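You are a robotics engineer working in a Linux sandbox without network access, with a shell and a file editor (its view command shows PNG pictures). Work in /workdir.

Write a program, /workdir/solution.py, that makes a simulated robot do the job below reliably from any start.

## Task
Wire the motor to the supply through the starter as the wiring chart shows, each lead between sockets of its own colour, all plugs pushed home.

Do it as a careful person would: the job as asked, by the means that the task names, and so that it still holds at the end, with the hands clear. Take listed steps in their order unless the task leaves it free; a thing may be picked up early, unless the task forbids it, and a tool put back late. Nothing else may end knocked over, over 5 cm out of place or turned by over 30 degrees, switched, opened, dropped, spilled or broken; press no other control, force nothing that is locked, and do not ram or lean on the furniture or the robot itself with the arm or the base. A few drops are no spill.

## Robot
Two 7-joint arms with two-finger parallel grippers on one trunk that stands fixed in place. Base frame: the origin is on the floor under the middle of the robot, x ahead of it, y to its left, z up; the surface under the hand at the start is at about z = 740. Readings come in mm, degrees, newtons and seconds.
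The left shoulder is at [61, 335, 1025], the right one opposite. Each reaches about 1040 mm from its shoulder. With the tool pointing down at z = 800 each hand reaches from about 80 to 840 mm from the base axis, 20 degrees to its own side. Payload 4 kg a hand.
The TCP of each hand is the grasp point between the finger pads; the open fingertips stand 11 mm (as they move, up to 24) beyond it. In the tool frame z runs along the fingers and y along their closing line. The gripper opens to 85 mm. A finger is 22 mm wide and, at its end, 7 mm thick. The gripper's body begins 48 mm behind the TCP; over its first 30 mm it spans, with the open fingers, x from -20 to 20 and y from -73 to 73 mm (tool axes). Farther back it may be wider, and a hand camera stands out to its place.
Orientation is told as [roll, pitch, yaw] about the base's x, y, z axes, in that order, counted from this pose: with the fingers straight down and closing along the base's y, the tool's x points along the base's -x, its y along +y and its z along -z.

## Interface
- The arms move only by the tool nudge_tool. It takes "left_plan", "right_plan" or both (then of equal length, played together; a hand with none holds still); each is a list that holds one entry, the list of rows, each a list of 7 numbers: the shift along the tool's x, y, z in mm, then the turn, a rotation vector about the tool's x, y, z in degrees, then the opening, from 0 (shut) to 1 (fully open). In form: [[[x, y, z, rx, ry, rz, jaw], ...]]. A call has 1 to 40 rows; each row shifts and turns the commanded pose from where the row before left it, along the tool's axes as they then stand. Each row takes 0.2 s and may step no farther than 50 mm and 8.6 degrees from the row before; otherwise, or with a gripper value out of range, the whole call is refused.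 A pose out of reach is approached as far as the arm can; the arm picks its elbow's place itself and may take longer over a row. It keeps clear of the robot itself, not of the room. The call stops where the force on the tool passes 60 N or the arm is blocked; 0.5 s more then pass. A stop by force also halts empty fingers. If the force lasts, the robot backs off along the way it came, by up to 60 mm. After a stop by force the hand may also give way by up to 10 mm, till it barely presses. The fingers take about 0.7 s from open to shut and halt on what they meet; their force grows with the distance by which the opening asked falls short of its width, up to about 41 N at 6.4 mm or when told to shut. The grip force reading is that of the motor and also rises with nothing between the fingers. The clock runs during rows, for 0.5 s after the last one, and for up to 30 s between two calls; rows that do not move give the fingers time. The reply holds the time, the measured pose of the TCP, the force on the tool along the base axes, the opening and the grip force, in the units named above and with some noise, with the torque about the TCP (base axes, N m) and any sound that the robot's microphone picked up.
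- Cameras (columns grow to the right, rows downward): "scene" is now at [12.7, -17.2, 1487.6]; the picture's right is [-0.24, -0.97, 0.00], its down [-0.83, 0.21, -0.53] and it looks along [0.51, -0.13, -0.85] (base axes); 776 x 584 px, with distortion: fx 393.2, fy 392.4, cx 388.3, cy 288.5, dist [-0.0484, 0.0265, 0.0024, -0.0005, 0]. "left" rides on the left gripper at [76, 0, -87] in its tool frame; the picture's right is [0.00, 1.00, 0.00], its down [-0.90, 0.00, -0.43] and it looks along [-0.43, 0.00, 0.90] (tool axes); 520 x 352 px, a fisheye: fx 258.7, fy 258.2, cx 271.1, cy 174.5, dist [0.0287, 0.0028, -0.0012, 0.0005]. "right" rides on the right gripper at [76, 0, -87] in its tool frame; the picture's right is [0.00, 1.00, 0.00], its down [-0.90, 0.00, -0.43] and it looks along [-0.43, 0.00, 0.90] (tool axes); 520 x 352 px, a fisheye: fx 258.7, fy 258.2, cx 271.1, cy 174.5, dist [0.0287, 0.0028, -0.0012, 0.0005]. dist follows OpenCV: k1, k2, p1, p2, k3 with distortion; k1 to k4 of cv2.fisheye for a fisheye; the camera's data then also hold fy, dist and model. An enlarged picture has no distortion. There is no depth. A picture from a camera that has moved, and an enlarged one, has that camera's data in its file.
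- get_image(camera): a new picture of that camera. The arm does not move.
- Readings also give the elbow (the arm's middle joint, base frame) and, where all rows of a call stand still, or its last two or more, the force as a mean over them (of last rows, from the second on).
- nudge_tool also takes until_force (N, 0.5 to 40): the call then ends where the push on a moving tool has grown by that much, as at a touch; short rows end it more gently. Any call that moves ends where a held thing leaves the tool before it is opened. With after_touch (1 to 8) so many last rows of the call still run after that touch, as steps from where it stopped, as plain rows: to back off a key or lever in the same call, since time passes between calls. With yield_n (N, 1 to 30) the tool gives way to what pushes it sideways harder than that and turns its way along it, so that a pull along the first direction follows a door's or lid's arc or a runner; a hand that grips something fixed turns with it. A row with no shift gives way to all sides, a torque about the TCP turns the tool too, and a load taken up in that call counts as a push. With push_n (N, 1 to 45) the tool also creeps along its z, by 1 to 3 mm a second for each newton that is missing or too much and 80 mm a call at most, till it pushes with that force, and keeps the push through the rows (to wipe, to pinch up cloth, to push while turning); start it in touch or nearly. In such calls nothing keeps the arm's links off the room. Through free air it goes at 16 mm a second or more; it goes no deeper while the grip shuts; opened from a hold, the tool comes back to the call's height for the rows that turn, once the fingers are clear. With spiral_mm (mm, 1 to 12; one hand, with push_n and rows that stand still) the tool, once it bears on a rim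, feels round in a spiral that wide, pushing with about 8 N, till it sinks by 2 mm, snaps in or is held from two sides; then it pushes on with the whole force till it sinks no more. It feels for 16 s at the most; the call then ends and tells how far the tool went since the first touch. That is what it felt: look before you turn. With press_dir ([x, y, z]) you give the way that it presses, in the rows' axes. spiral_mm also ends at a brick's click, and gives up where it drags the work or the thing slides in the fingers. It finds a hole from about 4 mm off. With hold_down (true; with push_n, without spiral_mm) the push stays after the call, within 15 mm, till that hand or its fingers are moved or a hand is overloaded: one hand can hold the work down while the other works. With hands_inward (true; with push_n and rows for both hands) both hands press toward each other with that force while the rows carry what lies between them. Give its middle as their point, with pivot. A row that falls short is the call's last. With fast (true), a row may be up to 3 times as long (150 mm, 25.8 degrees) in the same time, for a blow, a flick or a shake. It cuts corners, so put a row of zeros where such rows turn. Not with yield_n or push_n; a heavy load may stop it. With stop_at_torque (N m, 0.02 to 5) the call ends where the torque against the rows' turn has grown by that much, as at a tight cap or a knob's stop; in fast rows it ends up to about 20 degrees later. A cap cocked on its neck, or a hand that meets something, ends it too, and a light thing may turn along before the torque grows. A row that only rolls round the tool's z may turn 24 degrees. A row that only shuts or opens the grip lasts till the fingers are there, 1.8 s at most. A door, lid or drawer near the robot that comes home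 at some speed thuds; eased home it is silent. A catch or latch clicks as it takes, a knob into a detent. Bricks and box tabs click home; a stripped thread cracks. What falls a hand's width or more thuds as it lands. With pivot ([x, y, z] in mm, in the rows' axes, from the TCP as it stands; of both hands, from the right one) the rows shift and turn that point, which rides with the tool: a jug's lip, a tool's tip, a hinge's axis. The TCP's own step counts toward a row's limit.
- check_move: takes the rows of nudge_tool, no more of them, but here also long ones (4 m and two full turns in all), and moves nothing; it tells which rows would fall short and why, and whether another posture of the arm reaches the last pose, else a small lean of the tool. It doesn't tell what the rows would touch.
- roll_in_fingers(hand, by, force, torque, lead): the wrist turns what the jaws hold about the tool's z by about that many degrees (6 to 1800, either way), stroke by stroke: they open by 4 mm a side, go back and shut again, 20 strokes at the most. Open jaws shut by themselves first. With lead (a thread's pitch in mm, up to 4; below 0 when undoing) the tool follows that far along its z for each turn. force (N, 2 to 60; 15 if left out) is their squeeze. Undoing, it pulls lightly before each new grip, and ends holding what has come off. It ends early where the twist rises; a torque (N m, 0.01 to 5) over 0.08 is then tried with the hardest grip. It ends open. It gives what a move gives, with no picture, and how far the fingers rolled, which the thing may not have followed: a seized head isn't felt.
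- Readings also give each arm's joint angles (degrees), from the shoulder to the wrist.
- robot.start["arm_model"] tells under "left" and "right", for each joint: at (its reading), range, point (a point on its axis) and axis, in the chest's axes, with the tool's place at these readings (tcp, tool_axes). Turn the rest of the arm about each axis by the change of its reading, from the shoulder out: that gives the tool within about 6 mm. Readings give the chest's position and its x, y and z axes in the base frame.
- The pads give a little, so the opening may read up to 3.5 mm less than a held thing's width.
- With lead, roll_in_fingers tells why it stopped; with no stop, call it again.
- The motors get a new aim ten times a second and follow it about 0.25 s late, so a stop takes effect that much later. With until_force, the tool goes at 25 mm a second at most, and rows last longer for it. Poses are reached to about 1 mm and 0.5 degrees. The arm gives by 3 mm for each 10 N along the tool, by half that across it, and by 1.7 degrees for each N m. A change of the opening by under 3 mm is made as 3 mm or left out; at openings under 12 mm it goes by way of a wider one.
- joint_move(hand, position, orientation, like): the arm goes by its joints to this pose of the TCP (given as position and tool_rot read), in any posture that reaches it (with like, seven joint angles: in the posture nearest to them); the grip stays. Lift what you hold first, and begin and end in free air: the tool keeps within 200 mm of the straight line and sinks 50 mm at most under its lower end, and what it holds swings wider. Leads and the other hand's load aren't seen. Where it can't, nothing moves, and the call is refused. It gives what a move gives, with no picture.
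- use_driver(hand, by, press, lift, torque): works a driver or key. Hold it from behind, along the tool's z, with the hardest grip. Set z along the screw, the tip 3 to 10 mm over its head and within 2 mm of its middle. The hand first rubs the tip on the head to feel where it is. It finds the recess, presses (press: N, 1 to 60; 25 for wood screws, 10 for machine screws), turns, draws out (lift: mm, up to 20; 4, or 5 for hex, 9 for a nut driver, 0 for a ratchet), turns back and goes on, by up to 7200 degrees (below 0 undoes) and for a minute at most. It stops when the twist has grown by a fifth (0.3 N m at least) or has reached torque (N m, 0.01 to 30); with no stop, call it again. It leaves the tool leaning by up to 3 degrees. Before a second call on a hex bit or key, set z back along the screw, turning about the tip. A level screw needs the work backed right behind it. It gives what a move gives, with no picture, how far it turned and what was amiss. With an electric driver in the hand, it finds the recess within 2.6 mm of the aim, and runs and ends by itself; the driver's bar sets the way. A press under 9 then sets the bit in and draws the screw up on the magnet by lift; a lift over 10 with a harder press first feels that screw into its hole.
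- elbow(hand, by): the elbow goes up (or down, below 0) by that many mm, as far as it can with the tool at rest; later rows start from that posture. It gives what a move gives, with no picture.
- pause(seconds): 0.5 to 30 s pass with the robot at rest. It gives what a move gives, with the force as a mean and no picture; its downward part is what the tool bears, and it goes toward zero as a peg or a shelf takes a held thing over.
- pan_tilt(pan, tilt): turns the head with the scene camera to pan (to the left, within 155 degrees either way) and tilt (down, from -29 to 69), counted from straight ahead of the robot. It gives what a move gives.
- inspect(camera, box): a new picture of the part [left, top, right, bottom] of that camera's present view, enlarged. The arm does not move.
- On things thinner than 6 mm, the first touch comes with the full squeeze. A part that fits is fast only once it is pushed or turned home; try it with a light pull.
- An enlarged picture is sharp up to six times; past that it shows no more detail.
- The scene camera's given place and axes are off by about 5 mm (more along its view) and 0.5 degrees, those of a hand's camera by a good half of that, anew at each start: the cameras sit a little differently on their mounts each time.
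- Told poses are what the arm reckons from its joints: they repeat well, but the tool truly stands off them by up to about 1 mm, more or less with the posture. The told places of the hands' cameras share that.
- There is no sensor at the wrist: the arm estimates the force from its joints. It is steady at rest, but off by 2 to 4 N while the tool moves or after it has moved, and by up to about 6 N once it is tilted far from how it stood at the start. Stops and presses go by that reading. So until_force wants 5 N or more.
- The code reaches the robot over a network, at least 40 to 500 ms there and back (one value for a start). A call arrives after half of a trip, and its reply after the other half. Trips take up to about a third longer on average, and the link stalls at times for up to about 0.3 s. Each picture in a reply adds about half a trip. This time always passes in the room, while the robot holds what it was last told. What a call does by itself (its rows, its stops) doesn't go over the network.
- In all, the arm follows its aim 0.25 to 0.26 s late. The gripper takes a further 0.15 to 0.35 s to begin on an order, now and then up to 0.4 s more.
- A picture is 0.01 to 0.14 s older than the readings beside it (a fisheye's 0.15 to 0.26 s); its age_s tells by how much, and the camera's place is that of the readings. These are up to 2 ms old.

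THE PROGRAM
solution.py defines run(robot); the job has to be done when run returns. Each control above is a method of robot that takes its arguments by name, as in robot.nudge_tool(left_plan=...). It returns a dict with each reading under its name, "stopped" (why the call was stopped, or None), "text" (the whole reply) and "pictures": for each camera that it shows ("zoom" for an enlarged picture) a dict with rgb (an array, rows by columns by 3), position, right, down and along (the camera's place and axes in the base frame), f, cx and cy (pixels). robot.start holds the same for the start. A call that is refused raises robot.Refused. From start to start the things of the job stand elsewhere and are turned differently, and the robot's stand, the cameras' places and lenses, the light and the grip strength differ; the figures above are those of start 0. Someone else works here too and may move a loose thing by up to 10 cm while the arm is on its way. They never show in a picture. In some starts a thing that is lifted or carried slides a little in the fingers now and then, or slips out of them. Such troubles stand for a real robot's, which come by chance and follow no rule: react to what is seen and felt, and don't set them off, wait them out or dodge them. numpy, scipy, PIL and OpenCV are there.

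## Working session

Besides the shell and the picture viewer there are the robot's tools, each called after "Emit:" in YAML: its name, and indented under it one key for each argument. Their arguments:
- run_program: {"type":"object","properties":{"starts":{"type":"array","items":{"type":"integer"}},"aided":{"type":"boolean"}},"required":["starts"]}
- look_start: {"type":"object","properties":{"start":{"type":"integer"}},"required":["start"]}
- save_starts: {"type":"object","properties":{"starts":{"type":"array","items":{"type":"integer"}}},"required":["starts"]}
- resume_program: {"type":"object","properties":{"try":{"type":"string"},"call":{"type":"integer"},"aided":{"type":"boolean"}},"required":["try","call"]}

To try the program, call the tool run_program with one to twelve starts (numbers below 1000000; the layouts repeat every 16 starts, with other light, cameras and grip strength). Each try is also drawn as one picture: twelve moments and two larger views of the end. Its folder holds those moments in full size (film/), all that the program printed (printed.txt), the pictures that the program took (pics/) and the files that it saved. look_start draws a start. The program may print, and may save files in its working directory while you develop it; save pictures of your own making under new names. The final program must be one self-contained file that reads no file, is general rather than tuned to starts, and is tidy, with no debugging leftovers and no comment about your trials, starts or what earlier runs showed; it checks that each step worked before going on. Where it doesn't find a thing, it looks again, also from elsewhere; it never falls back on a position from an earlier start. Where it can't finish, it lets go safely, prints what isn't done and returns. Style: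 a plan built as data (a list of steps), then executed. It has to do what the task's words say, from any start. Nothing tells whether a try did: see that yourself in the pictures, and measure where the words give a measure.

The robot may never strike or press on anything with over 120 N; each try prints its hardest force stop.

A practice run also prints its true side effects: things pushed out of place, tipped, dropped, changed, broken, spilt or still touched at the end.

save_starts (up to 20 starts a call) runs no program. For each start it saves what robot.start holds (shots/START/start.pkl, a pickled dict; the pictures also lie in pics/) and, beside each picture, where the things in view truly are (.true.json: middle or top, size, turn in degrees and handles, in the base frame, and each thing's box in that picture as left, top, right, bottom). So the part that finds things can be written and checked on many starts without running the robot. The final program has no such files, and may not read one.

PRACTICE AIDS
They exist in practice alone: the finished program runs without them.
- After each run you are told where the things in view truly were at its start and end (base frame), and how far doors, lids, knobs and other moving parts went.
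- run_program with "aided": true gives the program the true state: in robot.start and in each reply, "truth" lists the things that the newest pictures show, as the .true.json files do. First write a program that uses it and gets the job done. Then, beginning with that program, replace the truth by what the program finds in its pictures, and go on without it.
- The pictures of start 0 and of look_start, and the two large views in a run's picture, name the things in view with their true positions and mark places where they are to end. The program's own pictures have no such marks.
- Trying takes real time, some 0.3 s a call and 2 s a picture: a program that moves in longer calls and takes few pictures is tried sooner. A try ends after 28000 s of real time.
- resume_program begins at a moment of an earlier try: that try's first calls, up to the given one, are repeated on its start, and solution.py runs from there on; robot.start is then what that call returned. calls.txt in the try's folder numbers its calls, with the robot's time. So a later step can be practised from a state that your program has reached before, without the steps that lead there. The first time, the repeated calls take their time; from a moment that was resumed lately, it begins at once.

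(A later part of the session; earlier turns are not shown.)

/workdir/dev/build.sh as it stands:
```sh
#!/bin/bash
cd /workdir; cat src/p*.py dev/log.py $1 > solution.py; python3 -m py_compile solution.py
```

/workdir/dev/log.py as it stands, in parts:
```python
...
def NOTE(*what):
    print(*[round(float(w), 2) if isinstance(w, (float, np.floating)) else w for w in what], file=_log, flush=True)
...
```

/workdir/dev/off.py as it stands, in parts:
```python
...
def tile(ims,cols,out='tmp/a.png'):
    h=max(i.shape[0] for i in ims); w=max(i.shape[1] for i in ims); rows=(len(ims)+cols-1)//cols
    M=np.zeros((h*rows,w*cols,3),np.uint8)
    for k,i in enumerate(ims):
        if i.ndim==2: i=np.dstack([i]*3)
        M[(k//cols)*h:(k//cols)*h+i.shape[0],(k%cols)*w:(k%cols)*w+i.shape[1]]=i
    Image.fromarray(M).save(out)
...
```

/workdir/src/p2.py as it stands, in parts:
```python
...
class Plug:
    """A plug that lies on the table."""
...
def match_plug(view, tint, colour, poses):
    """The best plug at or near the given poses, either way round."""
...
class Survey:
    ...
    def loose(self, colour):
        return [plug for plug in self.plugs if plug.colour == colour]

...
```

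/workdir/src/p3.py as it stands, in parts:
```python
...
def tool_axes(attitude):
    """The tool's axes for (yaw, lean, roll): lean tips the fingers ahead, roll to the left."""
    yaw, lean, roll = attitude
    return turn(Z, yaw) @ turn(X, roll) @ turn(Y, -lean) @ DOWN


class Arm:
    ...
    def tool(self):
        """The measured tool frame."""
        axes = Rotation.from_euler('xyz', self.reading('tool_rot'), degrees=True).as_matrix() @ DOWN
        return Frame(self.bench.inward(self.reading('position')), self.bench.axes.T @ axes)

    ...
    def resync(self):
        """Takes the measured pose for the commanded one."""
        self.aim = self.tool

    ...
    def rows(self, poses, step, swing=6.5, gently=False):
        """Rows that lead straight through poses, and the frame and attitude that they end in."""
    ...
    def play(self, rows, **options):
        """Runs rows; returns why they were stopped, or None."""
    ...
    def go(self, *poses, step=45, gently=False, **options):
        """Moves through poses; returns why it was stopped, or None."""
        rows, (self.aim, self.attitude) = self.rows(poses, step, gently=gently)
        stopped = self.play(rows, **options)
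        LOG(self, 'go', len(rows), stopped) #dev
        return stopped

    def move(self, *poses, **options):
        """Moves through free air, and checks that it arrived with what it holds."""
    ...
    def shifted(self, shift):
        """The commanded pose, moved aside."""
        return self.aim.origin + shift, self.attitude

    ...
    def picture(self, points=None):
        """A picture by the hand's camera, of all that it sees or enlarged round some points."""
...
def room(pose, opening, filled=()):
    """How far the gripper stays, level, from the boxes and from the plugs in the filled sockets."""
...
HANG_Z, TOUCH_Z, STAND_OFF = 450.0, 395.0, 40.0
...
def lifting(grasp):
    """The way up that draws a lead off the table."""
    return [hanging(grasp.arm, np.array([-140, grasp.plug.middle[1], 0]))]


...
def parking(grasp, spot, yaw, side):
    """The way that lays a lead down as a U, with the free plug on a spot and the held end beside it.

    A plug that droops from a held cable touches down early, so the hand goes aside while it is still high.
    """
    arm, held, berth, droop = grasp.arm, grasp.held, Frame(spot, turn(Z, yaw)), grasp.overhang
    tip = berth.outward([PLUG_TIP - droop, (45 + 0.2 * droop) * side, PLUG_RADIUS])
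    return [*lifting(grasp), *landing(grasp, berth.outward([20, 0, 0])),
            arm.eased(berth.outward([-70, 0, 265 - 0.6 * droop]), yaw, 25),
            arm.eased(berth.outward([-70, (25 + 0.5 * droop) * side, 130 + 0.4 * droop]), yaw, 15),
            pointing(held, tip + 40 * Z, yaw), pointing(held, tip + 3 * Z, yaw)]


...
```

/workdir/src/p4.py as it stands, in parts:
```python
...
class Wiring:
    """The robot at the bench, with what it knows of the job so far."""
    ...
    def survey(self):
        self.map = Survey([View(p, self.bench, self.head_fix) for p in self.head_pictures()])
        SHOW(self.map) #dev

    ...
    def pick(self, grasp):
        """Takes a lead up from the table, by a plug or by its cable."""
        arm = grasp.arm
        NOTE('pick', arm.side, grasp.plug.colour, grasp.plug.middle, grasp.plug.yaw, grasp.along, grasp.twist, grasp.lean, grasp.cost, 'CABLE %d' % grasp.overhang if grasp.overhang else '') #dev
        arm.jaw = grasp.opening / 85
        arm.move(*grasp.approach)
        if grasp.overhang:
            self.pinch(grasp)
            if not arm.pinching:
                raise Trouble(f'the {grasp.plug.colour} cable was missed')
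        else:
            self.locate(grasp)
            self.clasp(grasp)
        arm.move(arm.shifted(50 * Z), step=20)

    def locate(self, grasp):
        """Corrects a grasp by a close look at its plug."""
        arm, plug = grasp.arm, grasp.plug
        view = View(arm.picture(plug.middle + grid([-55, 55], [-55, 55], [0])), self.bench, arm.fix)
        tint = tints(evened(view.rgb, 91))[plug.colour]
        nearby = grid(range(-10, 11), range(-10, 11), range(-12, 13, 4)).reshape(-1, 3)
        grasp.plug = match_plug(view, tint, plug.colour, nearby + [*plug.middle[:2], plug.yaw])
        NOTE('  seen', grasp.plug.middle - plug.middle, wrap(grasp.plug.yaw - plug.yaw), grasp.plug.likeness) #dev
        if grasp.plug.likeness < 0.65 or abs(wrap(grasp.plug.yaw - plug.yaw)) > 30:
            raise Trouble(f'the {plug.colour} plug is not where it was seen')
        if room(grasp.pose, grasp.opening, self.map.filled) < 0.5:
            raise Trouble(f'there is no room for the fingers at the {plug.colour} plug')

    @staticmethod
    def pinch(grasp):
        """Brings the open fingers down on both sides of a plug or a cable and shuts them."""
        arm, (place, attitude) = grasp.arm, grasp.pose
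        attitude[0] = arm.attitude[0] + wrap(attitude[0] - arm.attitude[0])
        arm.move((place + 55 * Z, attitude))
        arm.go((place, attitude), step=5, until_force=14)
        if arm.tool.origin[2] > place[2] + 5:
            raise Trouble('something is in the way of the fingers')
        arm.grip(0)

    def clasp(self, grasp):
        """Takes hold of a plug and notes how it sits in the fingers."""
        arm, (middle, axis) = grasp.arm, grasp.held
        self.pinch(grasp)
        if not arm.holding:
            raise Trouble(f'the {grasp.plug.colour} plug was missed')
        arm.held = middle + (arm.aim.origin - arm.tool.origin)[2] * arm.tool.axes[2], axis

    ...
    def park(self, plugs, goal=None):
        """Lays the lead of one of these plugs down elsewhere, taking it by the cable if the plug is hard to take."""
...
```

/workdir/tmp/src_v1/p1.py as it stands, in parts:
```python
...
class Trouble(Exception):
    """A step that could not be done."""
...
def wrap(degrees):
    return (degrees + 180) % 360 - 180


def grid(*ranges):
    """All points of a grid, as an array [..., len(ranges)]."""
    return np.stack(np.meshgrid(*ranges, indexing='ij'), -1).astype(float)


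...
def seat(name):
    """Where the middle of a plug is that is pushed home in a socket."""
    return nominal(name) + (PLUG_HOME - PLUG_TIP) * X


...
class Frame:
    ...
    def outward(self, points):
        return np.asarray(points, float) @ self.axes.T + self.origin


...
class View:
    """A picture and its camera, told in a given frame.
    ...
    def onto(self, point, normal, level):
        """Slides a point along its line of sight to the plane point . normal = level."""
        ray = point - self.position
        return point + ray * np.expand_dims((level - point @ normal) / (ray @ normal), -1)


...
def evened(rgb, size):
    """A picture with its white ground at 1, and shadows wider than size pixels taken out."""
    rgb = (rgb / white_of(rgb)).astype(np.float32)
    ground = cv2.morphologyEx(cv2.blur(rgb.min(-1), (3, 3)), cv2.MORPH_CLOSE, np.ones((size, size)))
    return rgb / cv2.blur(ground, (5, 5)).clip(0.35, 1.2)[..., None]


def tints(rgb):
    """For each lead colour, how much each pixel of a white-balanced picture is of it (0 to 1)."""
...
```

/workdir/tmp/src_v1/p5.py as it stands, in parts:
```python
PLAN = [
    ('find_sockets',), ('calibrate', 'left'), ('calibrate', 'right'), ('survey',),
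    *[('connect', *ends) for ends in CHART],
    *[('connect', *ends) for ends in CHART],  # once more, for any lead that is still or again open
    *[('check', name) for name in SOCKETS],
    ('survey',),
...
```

View /workdir/tmp/a.png

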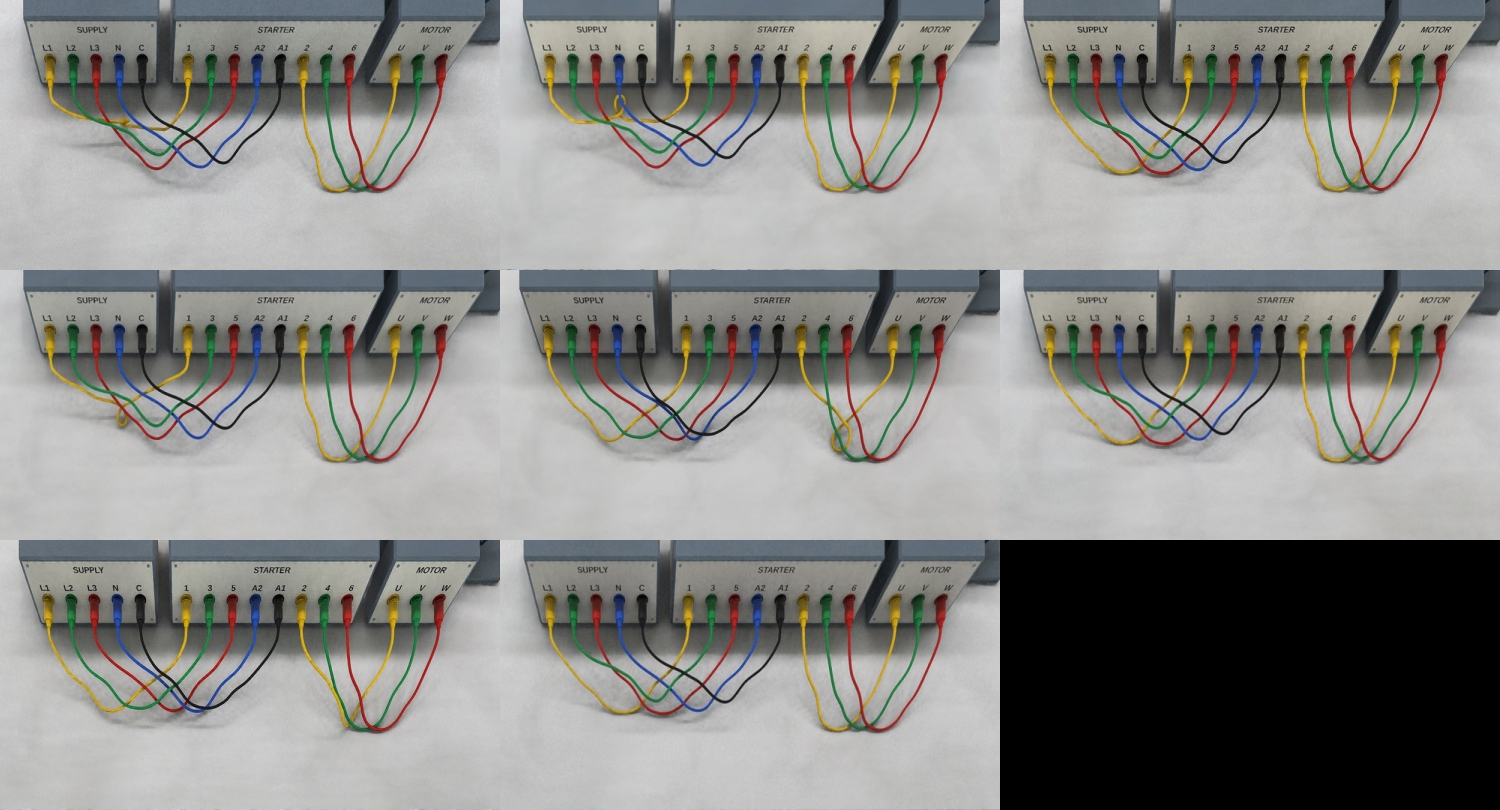

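```bash
cd /workdir; sed -n 376,392p runs/036_start126/log.txt | sed 's/ rot \[[^]]*\] e \[[^]]*\]//; s/ j \[[^]]*\]//' | cut -c1-260; echo; sed -n 138,168p runs/036_start72/log.txt | sed 's/ rot \[[^]]*\] e \[[^]]*\]//; s/ j \[[^]]*\]//' | cut -c1-200; echo; sed -n 326,352p runs/036_start94/log.txt | grep -v ' go \| rest \|check' | cut -c1-200
```

```text
pick right yellow [-128.9 -375.5    7. ] 20.18 0 0 0 -34.31 CABLE 113
  t627.6 r go 11 [-129.1 -375.9  111.6] [20.2  0.   0. ] F [-0.5  0.6  3.1] w 26.0 0.0
  t628.9 r go 1 [-129.  -376.4   76.5] [20.2  0.   0. ] F [0.6 2.1 1.6] w 26.0 0.0
  t632.1 r go 12 [-128.5 -376.4   24.1] [20.2  0.   0. ] F [-0.2  0.6  8.4] w 26.0 0.6
  t633.8 r grip [-127.7 -375.5   24.5] [20.2  0.   0. ] F [0.1 1.8 9. ] w 3.2 39.8
  t635.3 r go 3 [-128.8 -376.6   71.6] [20.2  0.   0. ] F [-0.4  2.   0.8] w 3.2 40.0
  t639.0 r go 14 [ -96.  -365.   448.4] [12.2 35.   0. ] F [-0.4 -0.7 -0.4] w 3.2 39.6
  t642.5 r go 12 [-12.5 -82.6 447.3] [32.2 45.   0. ] F [-0.5 -2.   0.6] w 3.2 39.3
  t645.8 r go 12 [-12.4 -83.1 278.1] [32.2 35.   0. ] F [-1.2 -1.1  3.5] w 3.2 39.9
  t650.1 r go 16 [-165.8 -204.7   60.8] [13.1  0.   0. ] F [1.5 0.9 1.8] w 3.2 39.1 heard: thud
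  t652.5 r go 8 [-165.3 -204.9   27.3] [13.1  0.   0. ] F [-1.4 -0.3  8.1] w 3.2 39.9
  t654.9 r grip [-165.5 -204.9   27.8] [13.1  0.   0. ] F [0.  0.5 1.6] w 24.0 0.0
  t656.4 r go 3 [-164.5 -204.7   69.8] [13.1  0.   0. ] F [-0.4  0.6  1.6] w 24.0 0.1
  t661.2 r rest [-234.3 -632.7  380.6] [-20.  20.   0.] F [-1.   2.5  0.8] w 24.0 0.1
saved 27 map
survey {'2': 1.0, '4': 1.0, '6': 1.0, 'U': 1.0, 'V': 1.0, 'W': 1.0} 10 red -31 -784 -13 1.00; red -28 -837 -7 1.00; yel -55 -177 0 1.00; yel -89 -128 56 1.00; gre -60 48 8 1.00; gre -67 93 8 0.99; blu -20 192 -4 1.00; blu -34 162 7 1.00; bla -49 -650 0 0.99; b
CONNECT ('L1', '1') ['L1', '1']

CONNECT ('4', 'V') ['4', 'V']
  check right 14 every row is in reach
chosen 42.0 [array([ -20., -691.,    0.]), -5.46960345265165, np.float64(-1.0)]
pick right yellow [-149.1 -589.8    7. ] -98.2 -7.0 0.0 15 11.43 
  t230.8 r go 16 [-146.2 -578.6  113.9] [-98.2  15.    0. ] F [-0.  -0.3  0.5] w 24.5 0.1
  seen [-2.3 -4.   0. ] -4.45 0.92
  t232.8 r go 1 [-148.9 -582.3   80.1] [-102.6   15.     0. ] F [1.8 0.6 0.6] w 24.5 0.0
  t235.9 r go 12 [-149.2 -582.1   25.7] [-102.6   15.     0. ] F [1.8 1.5 1.3] w 24.5 0.1
  t237.3 r grip [-149.4 -581.9   26. ] [-102.6   15.     0. ] F [0.9 1.6 1.3] w 13.3 26.9
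  t238.6 r go 3 [-149.3 -582.    75.6] [-102.6   15.     0. ] F [-0.5  0.8  0.6] w 13.3 26.8
  t244.3 r go 25 [ -95.  -598.4  450.2] [-6.3 35.   0. ] F [ 0.6 -1.5  1.5] w 13.3 26.9 heard: thud
  t247.3 r go 12 [  44.7 -703.4  449.3] [-13.4  40.    0. ] F [0.9 0.4 0.6] w 13.3 26.9
  t250.4 r go 12 [  43.8 -703.9  394.8] [-13.4  35.    0. ] F [ 1.4 -0.4 -0.2] w 13.3 27.1
  t254.9 r go 18 [ -36.8 -735.1   64.6] [-5.5 15.   0. ] F [-0.1 -0.2  0.3] w 13.3 26.9
  t257.1 r go 8 [ -36.6 -734.4   27.5] [-5.5 15.   0. ] F [ 0.6  0.5 -0.2] w 13.3 26.9
  t258.4 r grip [ -37.  -735.3   27.5] [-5.5 15.   0. ] F [ 1.2 -0.2  0.3] w 24.1 0.1
  t259.8 r go 4 [ -48.9 -734.2   71.5] [-5.5 15.   0. ] F [0.9 0.2 0.3] w 24.1 0.1
  t262.3 r rest [-234.4 -681.7  379.8] [-20.  20.   0.] F [ 2.3 -0.5 -0.7] w 24.1 0.1
saved 10 map
survey {'2': 1.0, 'U': 1.0} 14 red -38 180 -34 1.00; red -32 -776 -17 1.00; red -35 -833 -12 1.00; red -19 214 0 1.00; yel -33 -736 -14 1.00; yel -56 -680 32 1.00; gre 18 103 20 0.99; gre 33 59 20 0.9
CONNECT ('4', 'V') ['4', 'V']
  check right 14 every row is in reach
chosen 57.26 ['4', array([-196.4, -599.7,    0. ])]
pick right green [ -41.9 -155.7    7. ] -43.27 -11.0 0.0 22 25.0 
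  t269.2 r go 17 [ -57.6 -141.3  117.4] [-43.3  22.    0. ] F [ 1.4 -0.2  1.2] w 24.1 0.0
  seen [1.  0.4 0. ] -0.94 1.0
  t271.3 r go 1 [ -54.3 -142.    80.8] [-44.2  22.    0. ] F [0.8 0.8 0.9] w 24.1 0.0
  t274.3 r go 12 [ -50.8 -139.7   37.7] [-44.2  22.    0. ] F [ 0.3 -0.2 13.6] w 25.2 1.1
TROUBLE something is in the way of the fingers
  t275.2 r grip [ -52.  -143.3   29.2] [-44.2  22.    0. ] F [-0.4 -1.5  5.7] w 25.6 0.0
  t277.2 r go 6 [ -51.7 -141.3  158.6] [-44.2  22.    0. ] F [ 1.1 -0.5  1. ] w 26.6 0.2

survey {'2': 1.0, '4': 1.0, '6': 1.0, 'U': 1.0, 'V': 1.0, 'W': 1.0} 10 red -44 -803 -22 1.00; red -33 -835 -6 1.00; yel -38 -300 51 0.95; yel -143 -435 -165 0.76; gre -60 48 8 0.99; gre -67 94 8 0.99;
CONNECT ('L1', '1') ['L1', '1']
chosen 38.86 ['1', array([-188.8,   -1.7,    0. ])]
pick right yellow [-143.5 -435.2    7. ] -165.49 -11.0 0.0 15 14.92 
  seen [16.3 18.1  0. ] -162.33 0.63
TROUBLE the yellow plug is not where it was seen
  t456.4 r grip [-128.9 -430.1  114.9] [-165.5   15.     0. ] rot [0. 0. 0.] e [ 0.  -0.1  0. ] F [0.9 0.5 1.4] w 26.9 0.1 j [ -8  55 -33  65  26  82 -10]
saved 23 map
survey {'2': 1.0, '4': 1.0, '6': 1.0, 'U': 1.0, 'V': 1.0, 'W': 1.0} 10 red -44 -803 -22 1.00; red -33 -835 -6 1.00; yel -38 -300 51 0.95; yel -143 -435 -165 0.76; gre -67 94 8 0.99; gre -60 48 8 0.98;
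CONNECT ('L1', '1') ['L1', '1']
chosen 38.59 ['1', array([-188.8,   -1.7,    0. ])]
pick right yellow [-143.5 -435.1    7. ] -165.54 -11.0 0.0 15 14.66 
  seen [16.  18.3  0. ] -161.61 0.62
TROUBLE the yellow plug is not where it was seen
  t476.6 r grip [-126.9 -430.7  115.3] [-165.5   15.     0. ] rot [0. 0. 0.] e [0.  0.  0.2] F [ 0.4 -1.2  1.4] w 26.9 0.1 j [ -8  55 -32  65  26  82  -9]
saved 24 map
survey {'2': 1.0, '4': 1.0, '6': 1.0, 'U': 1.0, 'V': 1.0, 'W': 1.0} 10 red -44 -803 -22 1.00; red -33 -835 -6 1.00; yel -37 -300 51 0.96; yel -26 -321 32 0.77; gre -66 94 8 0.99; gre -60 48 8 0.99; bl
CONNECT ('L1', '1') ['L1', '1']
```

```bash
cd /workdir; python3 - <<'E'
def sub(f,a,b):
    s=open(f).read(); assert s.count(a)==1,(f,a,s.count(a)); open(f,'w').write(s.replace(a,b))
s=open('src/p4.py').read(); i=s.index('        if grasp.overhang:\n'); j=s.index('    @staticmethod\n    def pinch')
open('src/p4.py','w').write(s[:i]+'''        if grasp.overhang:
            self.hoist(grasp)
        else:
            self.locate(grasp)
            self.clasp(grasp)
            arm.move(arm.shifted(50 * Z), step=20)

    def hoist(self, grasp):
        """Lifts a lead slowly by its cable, and lays it back if it holds fast."""
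        arm = grasp.arm
        self.pinch(grasp)
        if not arm.pinching:
            raise Trouble(f'the {grasp.plug.colour} cable was missed')
        low, clear = arm.shifted(10 * Z), arm.shifted(35 * Z)
        arm.move(clear, step=20)
        arm.go(*lifting(grasp), until_force=8)
        if arm.tool.origin[2] < HANG_Z - 30:
            arm.resync()
            arm.move(clear, low, step=20)
            raise Trouble(f'the {grasp.plug.colour} cable holds fast')

    def locate(self, grasp):
        """Corrects a grasp by a close look at its plug."""
        arm, plug = grasp.arm, grasp.plug
        view = View(arm.picture(plug.middle + grid([-55, 55], [-55, 55], [0])), self.bench, arm.fix)
        tint = tints(evened(view.rgb, 91))[plug.colour]
        nearby = grid(range(-10, 11), range(-10, 11), range(-12, 13, 4)).reshape(-1, 3)
        seen = match_plug(view, tint, plug.colour, nearby + [*plug.middle[:2], plug.yaw])
        NOTE('  seen', seen.middle - plug.middle, wrap(seen.yaw - plug.yaw), seen.likeness) #dev
        if seen.likeness < 0.65 or abs(wrap(seen.yaw - plug.yaw)) > 30:
            raise Trouble(f'the {plug.colour} plug is not where it was seen')
        grasp.plug = seen
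        if room(grasp.pose, grasp.opening, self.map.filled) < 0.5:
            raise Trouble(f'there is no room for the fingers at the {plug.colour} plug')

'''+s[j:])
E
cat > dev/e_fast.py <<'E'
def _a(self, name):
    g = grasps
    globals()['grasps'] = lambda *a: []
    try: NOTE('FASTTEST', self.park([Plug('yellow', self.map.view.onto(seat(name) - 20 * X, Z, 7), 5, 1)], -300))
    finally: globals()['grasps'] = g
def _t(self, colour, y, goal):
    y = float(y); self.awkward = lambda p: True
    ps = sorted(self.map.loose(colour), key=lambda p: abs(p.middle[1] - y))[:2]
    NOTE('TUGTEST', colour, self.park(ps, float(goal) if goal else None)); self.survey()
Wiring.a, Wiring.t = _a, _t
PLAN[4:] = [('t', 'yellow', '-310', '-250'), ('a', 'U'), ('survey',), ('a', '2'), ('survey',), ('check', '2'), ('check', 'U'), ('survey',), ('t', 'green', '-170', ''), ('t', 'black', '-670', '')]
E
dev/build.sh dev/e_fast.py
```

```text
(no output)
```

Emit:
resume_program:
  try: "030_start62"
  call: 151

```text
start 62: the program ran to its end; ended at 462 s after 126 calls; force stops 0; side effects: none; picture: runs/037_start62/film.png
truly, at the start (base frame, mm): yellow lead middle [564.0, -143.0, 744.0]; yellow plug middle [676.0, -104.0, 747.0], turned -80.0 degrees; yellow plug middle [680.0, -149.0, 747.0], turned -80.0 degrees; green lead middle [538.0, 207.0, 743.0]; green plug middle [648.0, 246.0, 747.0], turned -81.0 degrees; green plug middle [655.0, 201.0, 747.0], turned -81.0 degrees; red lead middle [572.0, -296.0, 743.0]; red plug middle [689.0, -273.0, 747.0], turned -88.0 degrees; red plug middle [684.0, -319.0, 747.0], turned -89.0 degrees; blue lead middle [512.0, 74.0, 743.0]; blue plug middle [621.0, 112.0, 747.0], turned -83.0 degrees; blue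 plug middle [629.0, 67.0, 747.0], turned -82.0 degrees; black lead middle [551.0, -522.0, 743.0]; black plug middle [666.0, -499.0, 747.0], turned -90.0 degrees; black plug middle [666.0, -545.0, 747.0], turned -90.0 degrees; yellow lead middle [497.0, -327.0, 745.0]
truly, at the end (base frame, mm): yellow lead middle [531.0, -70.0, 751.0]; yellow plug middle [644.0, -92.0, 747.0], turned -100.0 degrees; yellow plug middle [598.0, 17.0, 747.0], turned -34.0 degrees; green lead middle [538.0, 207.0, 743.0]; green plug middle [648.0, 246.0, 747.0], turned -81.0 degrees; green plug middle [655.0, 201.0, 747.0], turned -81.0 degrees; red lead middle [571.0, -646.0, 743.0]; red plug middle [678.0, -663.0, 747.0], turned -116.0 degrees; red plug middle [679.0, -702.0, 747.0], turned -108.0 degrees; blue lead middle [512.0, 74.0, 743.0]; blue plug middle [621.0, 112.0, 747.0], turned -83.0 degrees; blue plug middle [629.0, 67.0, 747.0], turned -82.0 degrees; black lead middle [559.0, -581.0, 746.0]; black plug middle [666.0, -586.0, 747.0], turned -120.0 degrees; black plug middle [668.0, -640.0, 748.0], turned -109.0 degrees; yellow lead middle [601.0, -319.0, 767.0]
Not done: a 2: the yellow cable holds fast
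No plug is home in: L1, L2, L3, N, C, 1, 3, 5, A2, A1, 4, 6, V, W
```

```bash
cd /workdir; R=runs/037_start62; grep -v ' rest \|check\|^survey\|^saved\|  fit' $R/log.txt | sed 's/ rot \[[^]]*\] e \[[^]]*\]//; s/ j \[[^]]*\]//' | cut -c1-170 | grep -A8 '^pick\|TEST' | grep -v 'go 1 ' | head -60; python3 - <<'E'
exec(open('dev/off.py').read())
tile([np.array(Image.open(f))[70:370,30:790][::,::] for f in sorted(glob.glob('runs/037_start62/*_map.jpg'))],2)
im=Image.open('tmp/a.png'); im.resize((im.width*3//4,im.height*3//4),Image.LANCZOS).save('tmp/a.png')
E
```

```text
pick right yellow [-128.5 -379.4    7. ] 24.18 0 0 0 -25.02 CABLE 113
  t278.9 r go 11 [-130.  -379.3  111.1] [24.2  0.   0. ] F [ 0.1 -1.5  3.4] w 25.1 0.0
  t283.0 r go 12 [-130.3 -379.3   24.5] [24.2  0.   0. ] F [-1.5 -2.8  8.2] w 25.1 0.0
  t284.6 r grip [-130.1 -378.8   24.8] [24.2  0.   0. ] F [ 0.3 -0.3  8.1] w 3.2 44.8
  t285.6 r go 2 [-129.8 -380.2   55.9] [24.2  0.   0. ] F [-1.   0.  -0.8] w 3.2 44.9
  t302.0 r go 9 [ -96.2 -369.   448.6] [11.8 35.   0. ] F [-1.5 -2.5 -0.4] w 3.2 44.9
  t305.1 r go 12 [ -96.2 -369.3  448.6] [11.8 35.   0. ] F [-1.4 -2.6  0.8] w 3.2 45.1
  t308.1 r go 12 [  -9.4 -229.2  447.5] [21.7 35.   0. ] F [-1.6 -2.   1.6] w 3.2 45.0
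--
TUGTEST yellow True
FASTTEST False
chosen -30.02 [array([ -70., -292.,    0.]), 7.3867198128729115, np.float64(-1.0)]
pick right yellow [ -82.1 -416.4    7. ] 14 0 0 0 -35.51 CABLE 89
  t331.7 r go 11 [ -82.1 -414.9  112.7] [14.  0.  0.] F [-1.5  0.   0.8] w 24.0 0.0
  t335.6 r go 12 [ -82.3 -414.8   24.9] [14.  0.  0.] F [-1.6 -1.1  5.5] w 24.0 0.1
  t337.0 r grip [ -81.5 -414.5   24.7] [14.  0.  0.] F [ 0.6 -0.2  6.7] w 1.6 44.7
  t338.0 r go 2 [ -81.1 -413.6   54.6] [14.  0.  0.] F [ 6.1  2.9 -6.9] w 1.6 44.5
  t339.4 r go 9 stopped in row 1 (right hand): the force on the tool changed by as much as was asked; the commanded pose now lies on the row's line, as far along as the t
  t341.7 r go 8 [ -82.5 -417.6   37.1] [14.  0.  0.] F [ 0.3 -0.6  3.6] w 1.6 44.7
NOT DONE a ['2'] the yellow cable holds fast
--
pick left green [-222.  -139.3    7. ] -19.93 0 0 0 -34.3 CABLE 113
  t367.8 l go 15 [-222.4 -139.6  112.8] [-19.9   0.    0. ] F [-0.3 -1.4  0.3] w 25.7 0.0
  t371.6 l go 12 [-222.2 -139.9   23.2] [-19.9   0.    0. ] F [ 0.1 -0.7  1.7] w 25.7 0.1
  t373.1 l grip [-222.  -139.    23.6] [-19.9   0.    0. ] F [0.1 0.4 2.1] w 3.2 45.1
  t374.1 l go 2 [-221.8 -138.9   58. ] [-19.9   0.    0. ] F [ 0.3 -0.3 -0.9] w 3.2 45.0
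  t391.2 l go 10 [-101.4 -163.1  450.1] [-32.2  35.    0. ] F [-1.3  1.2 -1.8] w 3.2 44.7
  t394.3 l go 12 [-101.3 -163.   450. ] [-32.2  35.    0. ] F [-1.2  1.2 -2. ] w 3.2 44.8
  t397.5 l go 13 [ 45.1 145.7 449.4] [-3.1 35.   0. ] F [-0.5  0.7 -1.2] w 3.2 45.0
--
TUGTEST green True
chosen 29.54 [array([ -70., -792.,    0.]), -22.09121911134128, np.float64(1.0)]
pick right black [-115.3 -651.     7. ] -3.44 0 0 0 -36.71 CABLE 65
  t417.0 r go 8 [-115.3 -650.6  112.4] [-3.4  0.   0. ] F [ 1.1 -0.1  0.5] w 25.7 0.1
  t420.9 r go 12 [-115.3 -650.9   24.7] [-3.4  0.   0. ] F [-0.3  0.   5.1] w 25.7 0.0
  t422.7 r grip [-115.  -649.8   24.9] [-3.4  0.   0. ] F [-0.6 -0.7  4.5] w 2.7 45.2
  t423.8 r go 2 [-115.  -651.1   58.3] [-3.4  0.   0. ] F [ 0.3 -1.5 -0.3] w 2.7 45.2
  t440.1 r go 9 [ -97.1 -664.7  450.9] [-17.7  35.    0. ] F [-0.4 -1.8  0.1] w 2.7 45.3
  t443.2 r go 12 [ -97.  -664.8  450.4] [-17.7  35.    0. ] F [-0.3 -2.1  0.1] w 2.7 44.6
  t446.2 r go 12 [ -11.8 -820.8  449.5] [-27.5  40.    0. ] F [-0.9 -0.8 -1. ] w 2.7 44.7
--
TUGTEST black True
```

View /workdir/tmp/a.png

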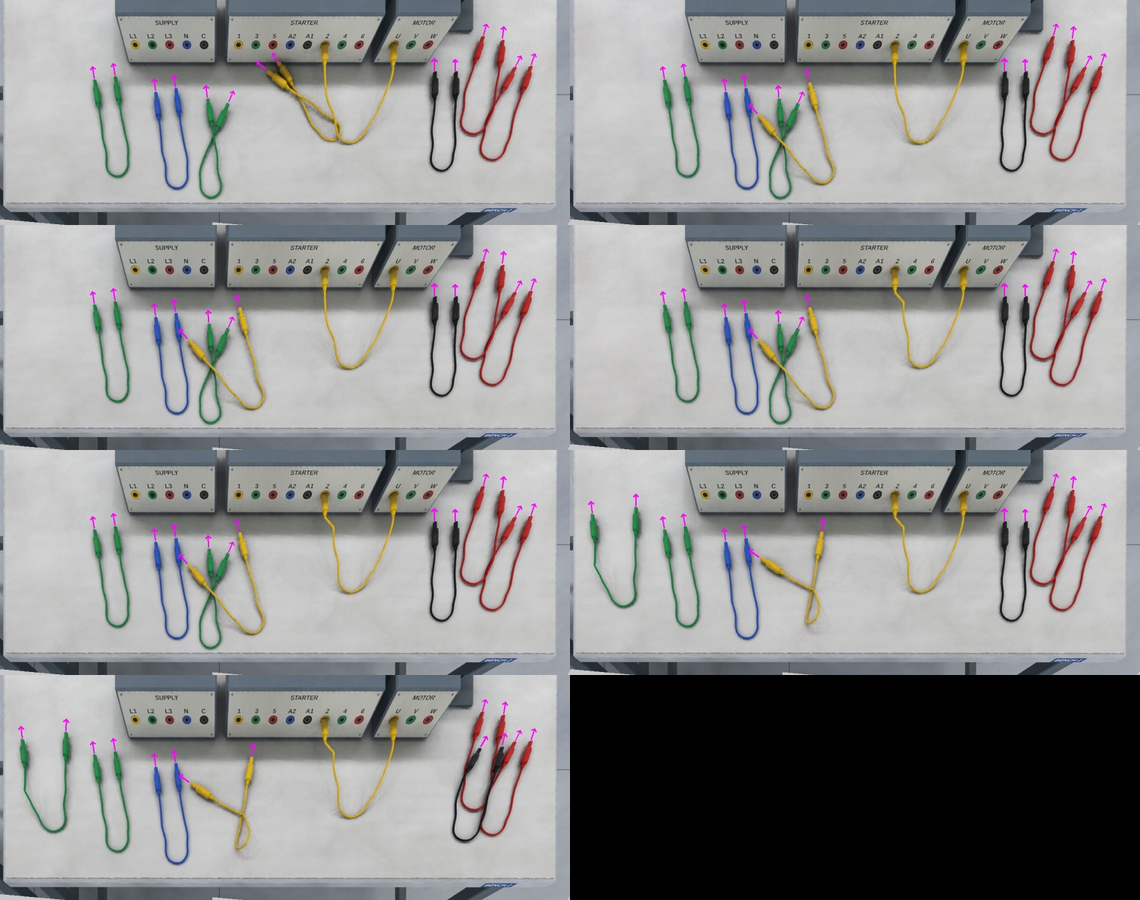

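```bash
cd /workdir; python3 - <<'E'
def sub(f,a,b):
    s=open(f).read(); assert s.count(a)==1,(f,a,s.count(a)); open(f,'w').write(s.replace(a,b))
sub('src/p4.py','''        arm.go(*lifting(grasp), until_force=8)
        if arm.tool.origin[2] < HANG_Z - 30:
            arm.resync()
''','''        if arm.go(*lifting(grasp), until_force=8):
''')
sub('src/p3.py','berth.outward([20, 0, 0])','berth.outward([20 - 0.25 * droop, 0, 0])')
E
sed -n '/    def rows/,/    def can_reach/p;/    def go(/,/    def move/p' src/p3.py | head -32
```

```text
    def rows(self, poses, step, swing=6.5, gently=False):
        """Rows that lead straight through poses, and the frame and attitude that they end in."""
        at, attitude = self.aim, self.attitude
        rows = []
        for place, goal in poses:
            start, goal = at.origin, np.asarray(goal, float)
            count = max(np.linalg.norm(place - start) / step, np.linalg.norm(goal - attitude) / swing + 0.3)
            count = max(int(1.6 * count) + 1, 12) if gently else int(count) + 1
            shares = np.arange(1, count + 1) / count
            for share in (1 - np.cos(np.pi * shares)) / 2 if gently else shares:
                point, axes = start + share * (place - start), tool_axes(attitude + share * (goal - attitude))
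                spin = Rotation.from_matrix(at.axes.T @ axes).as_rotvec(degrees=True)
                spin *= min(1, 1.3 * swing / max(np.linalg.norm(spin), 1e-9))
                rows.append([*map(float, at.inward(point)), *map(float, spin), float(self.jaw)])
                at = Frame(point, at.axes @ turn(spin, 1))
            attitude = goal
        return rows, (at, attitude)

    def can_reach(self, poses):
    def go(self, *poses, step=45, gently=False, **options):
        """Moves through poses; returns why it was stopped, or None."""
        rows, (self.aim, self.attitude) = self.rows(poses, step, gently=gently)
        stopped = self.play(rows, **options)
        LOG(self, 'go', len(rows), stopped) #dev
        return stopped

    def move(self, *poses, **options):
```

```bash
cd /workdir; python3 - <<'E'
def sub(f,a,b):
    s=open(f).read(); assert s.count(a)==1,(f,a,s.count(a)); open(f,'w').write(s.replace(a,b))
sub('src/p3.py','''        rows, (self.aim, self.attitude) = self.rows(poses, step, gently=gently)
        stopped = self.play(rows, **options)
''','''        before = self.attitude
        rows, (self.aim, self.attitude) = self.rows(poses, step, gently=gently)
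        stopped = self.play(rows, **options)
        if stopped:
            passed = np.linspace(before, self.attitude, 30)
            self.attitude = min(passed, key=lambda a: np.linalg.norm(tool_axes(a) - self.aim.axes))
''')
E
cat src/p*.py | grep -v '#dev' > solution.py; python3 -m py_compile solution.py; awk 'length>120' solution.py; grep -n 'NOTE\|LOG(\|SHOW\|DUMP\|DRAWN\|open(' solution.py; python3 - <<'E'
import ast,collections
t=ast.parse(open('/workdir/solution.py').read())
used=collections.Counter([n.id for n in ast.walk(t) if isinstance(n,ast.Name) and isinstance(n.ctx,ast.Load)]+[n.attr for n in ast.walk(t) if isinstance(n,ast.Attribute) and isinstance(n.ctx,ast.Load)])
print('unused:',[n.name for n in ast.walk(t) if isinstance(n,(ast.FunctionDef,ast.ClassDef)) and not used[n.name]],[n.id for n in ast.walk(t) if isinstance(n,ast.Name) and isinstance(n.ctx,ast.Store) and not used[n.id] and n.id!='_'])
E
cp solution.py tmp/final_v2.py; md5sum solution.py; wc -l solution.py
```

```text
unused: ['run', '__init__', '__init__', '__init__', '__init__', 'find_sockets', 'calibrate', 'connect', 'check'] []
8cd15322c6aba9ef0872a0ec2fd3fffb  solution.py
1258 solution.py
```

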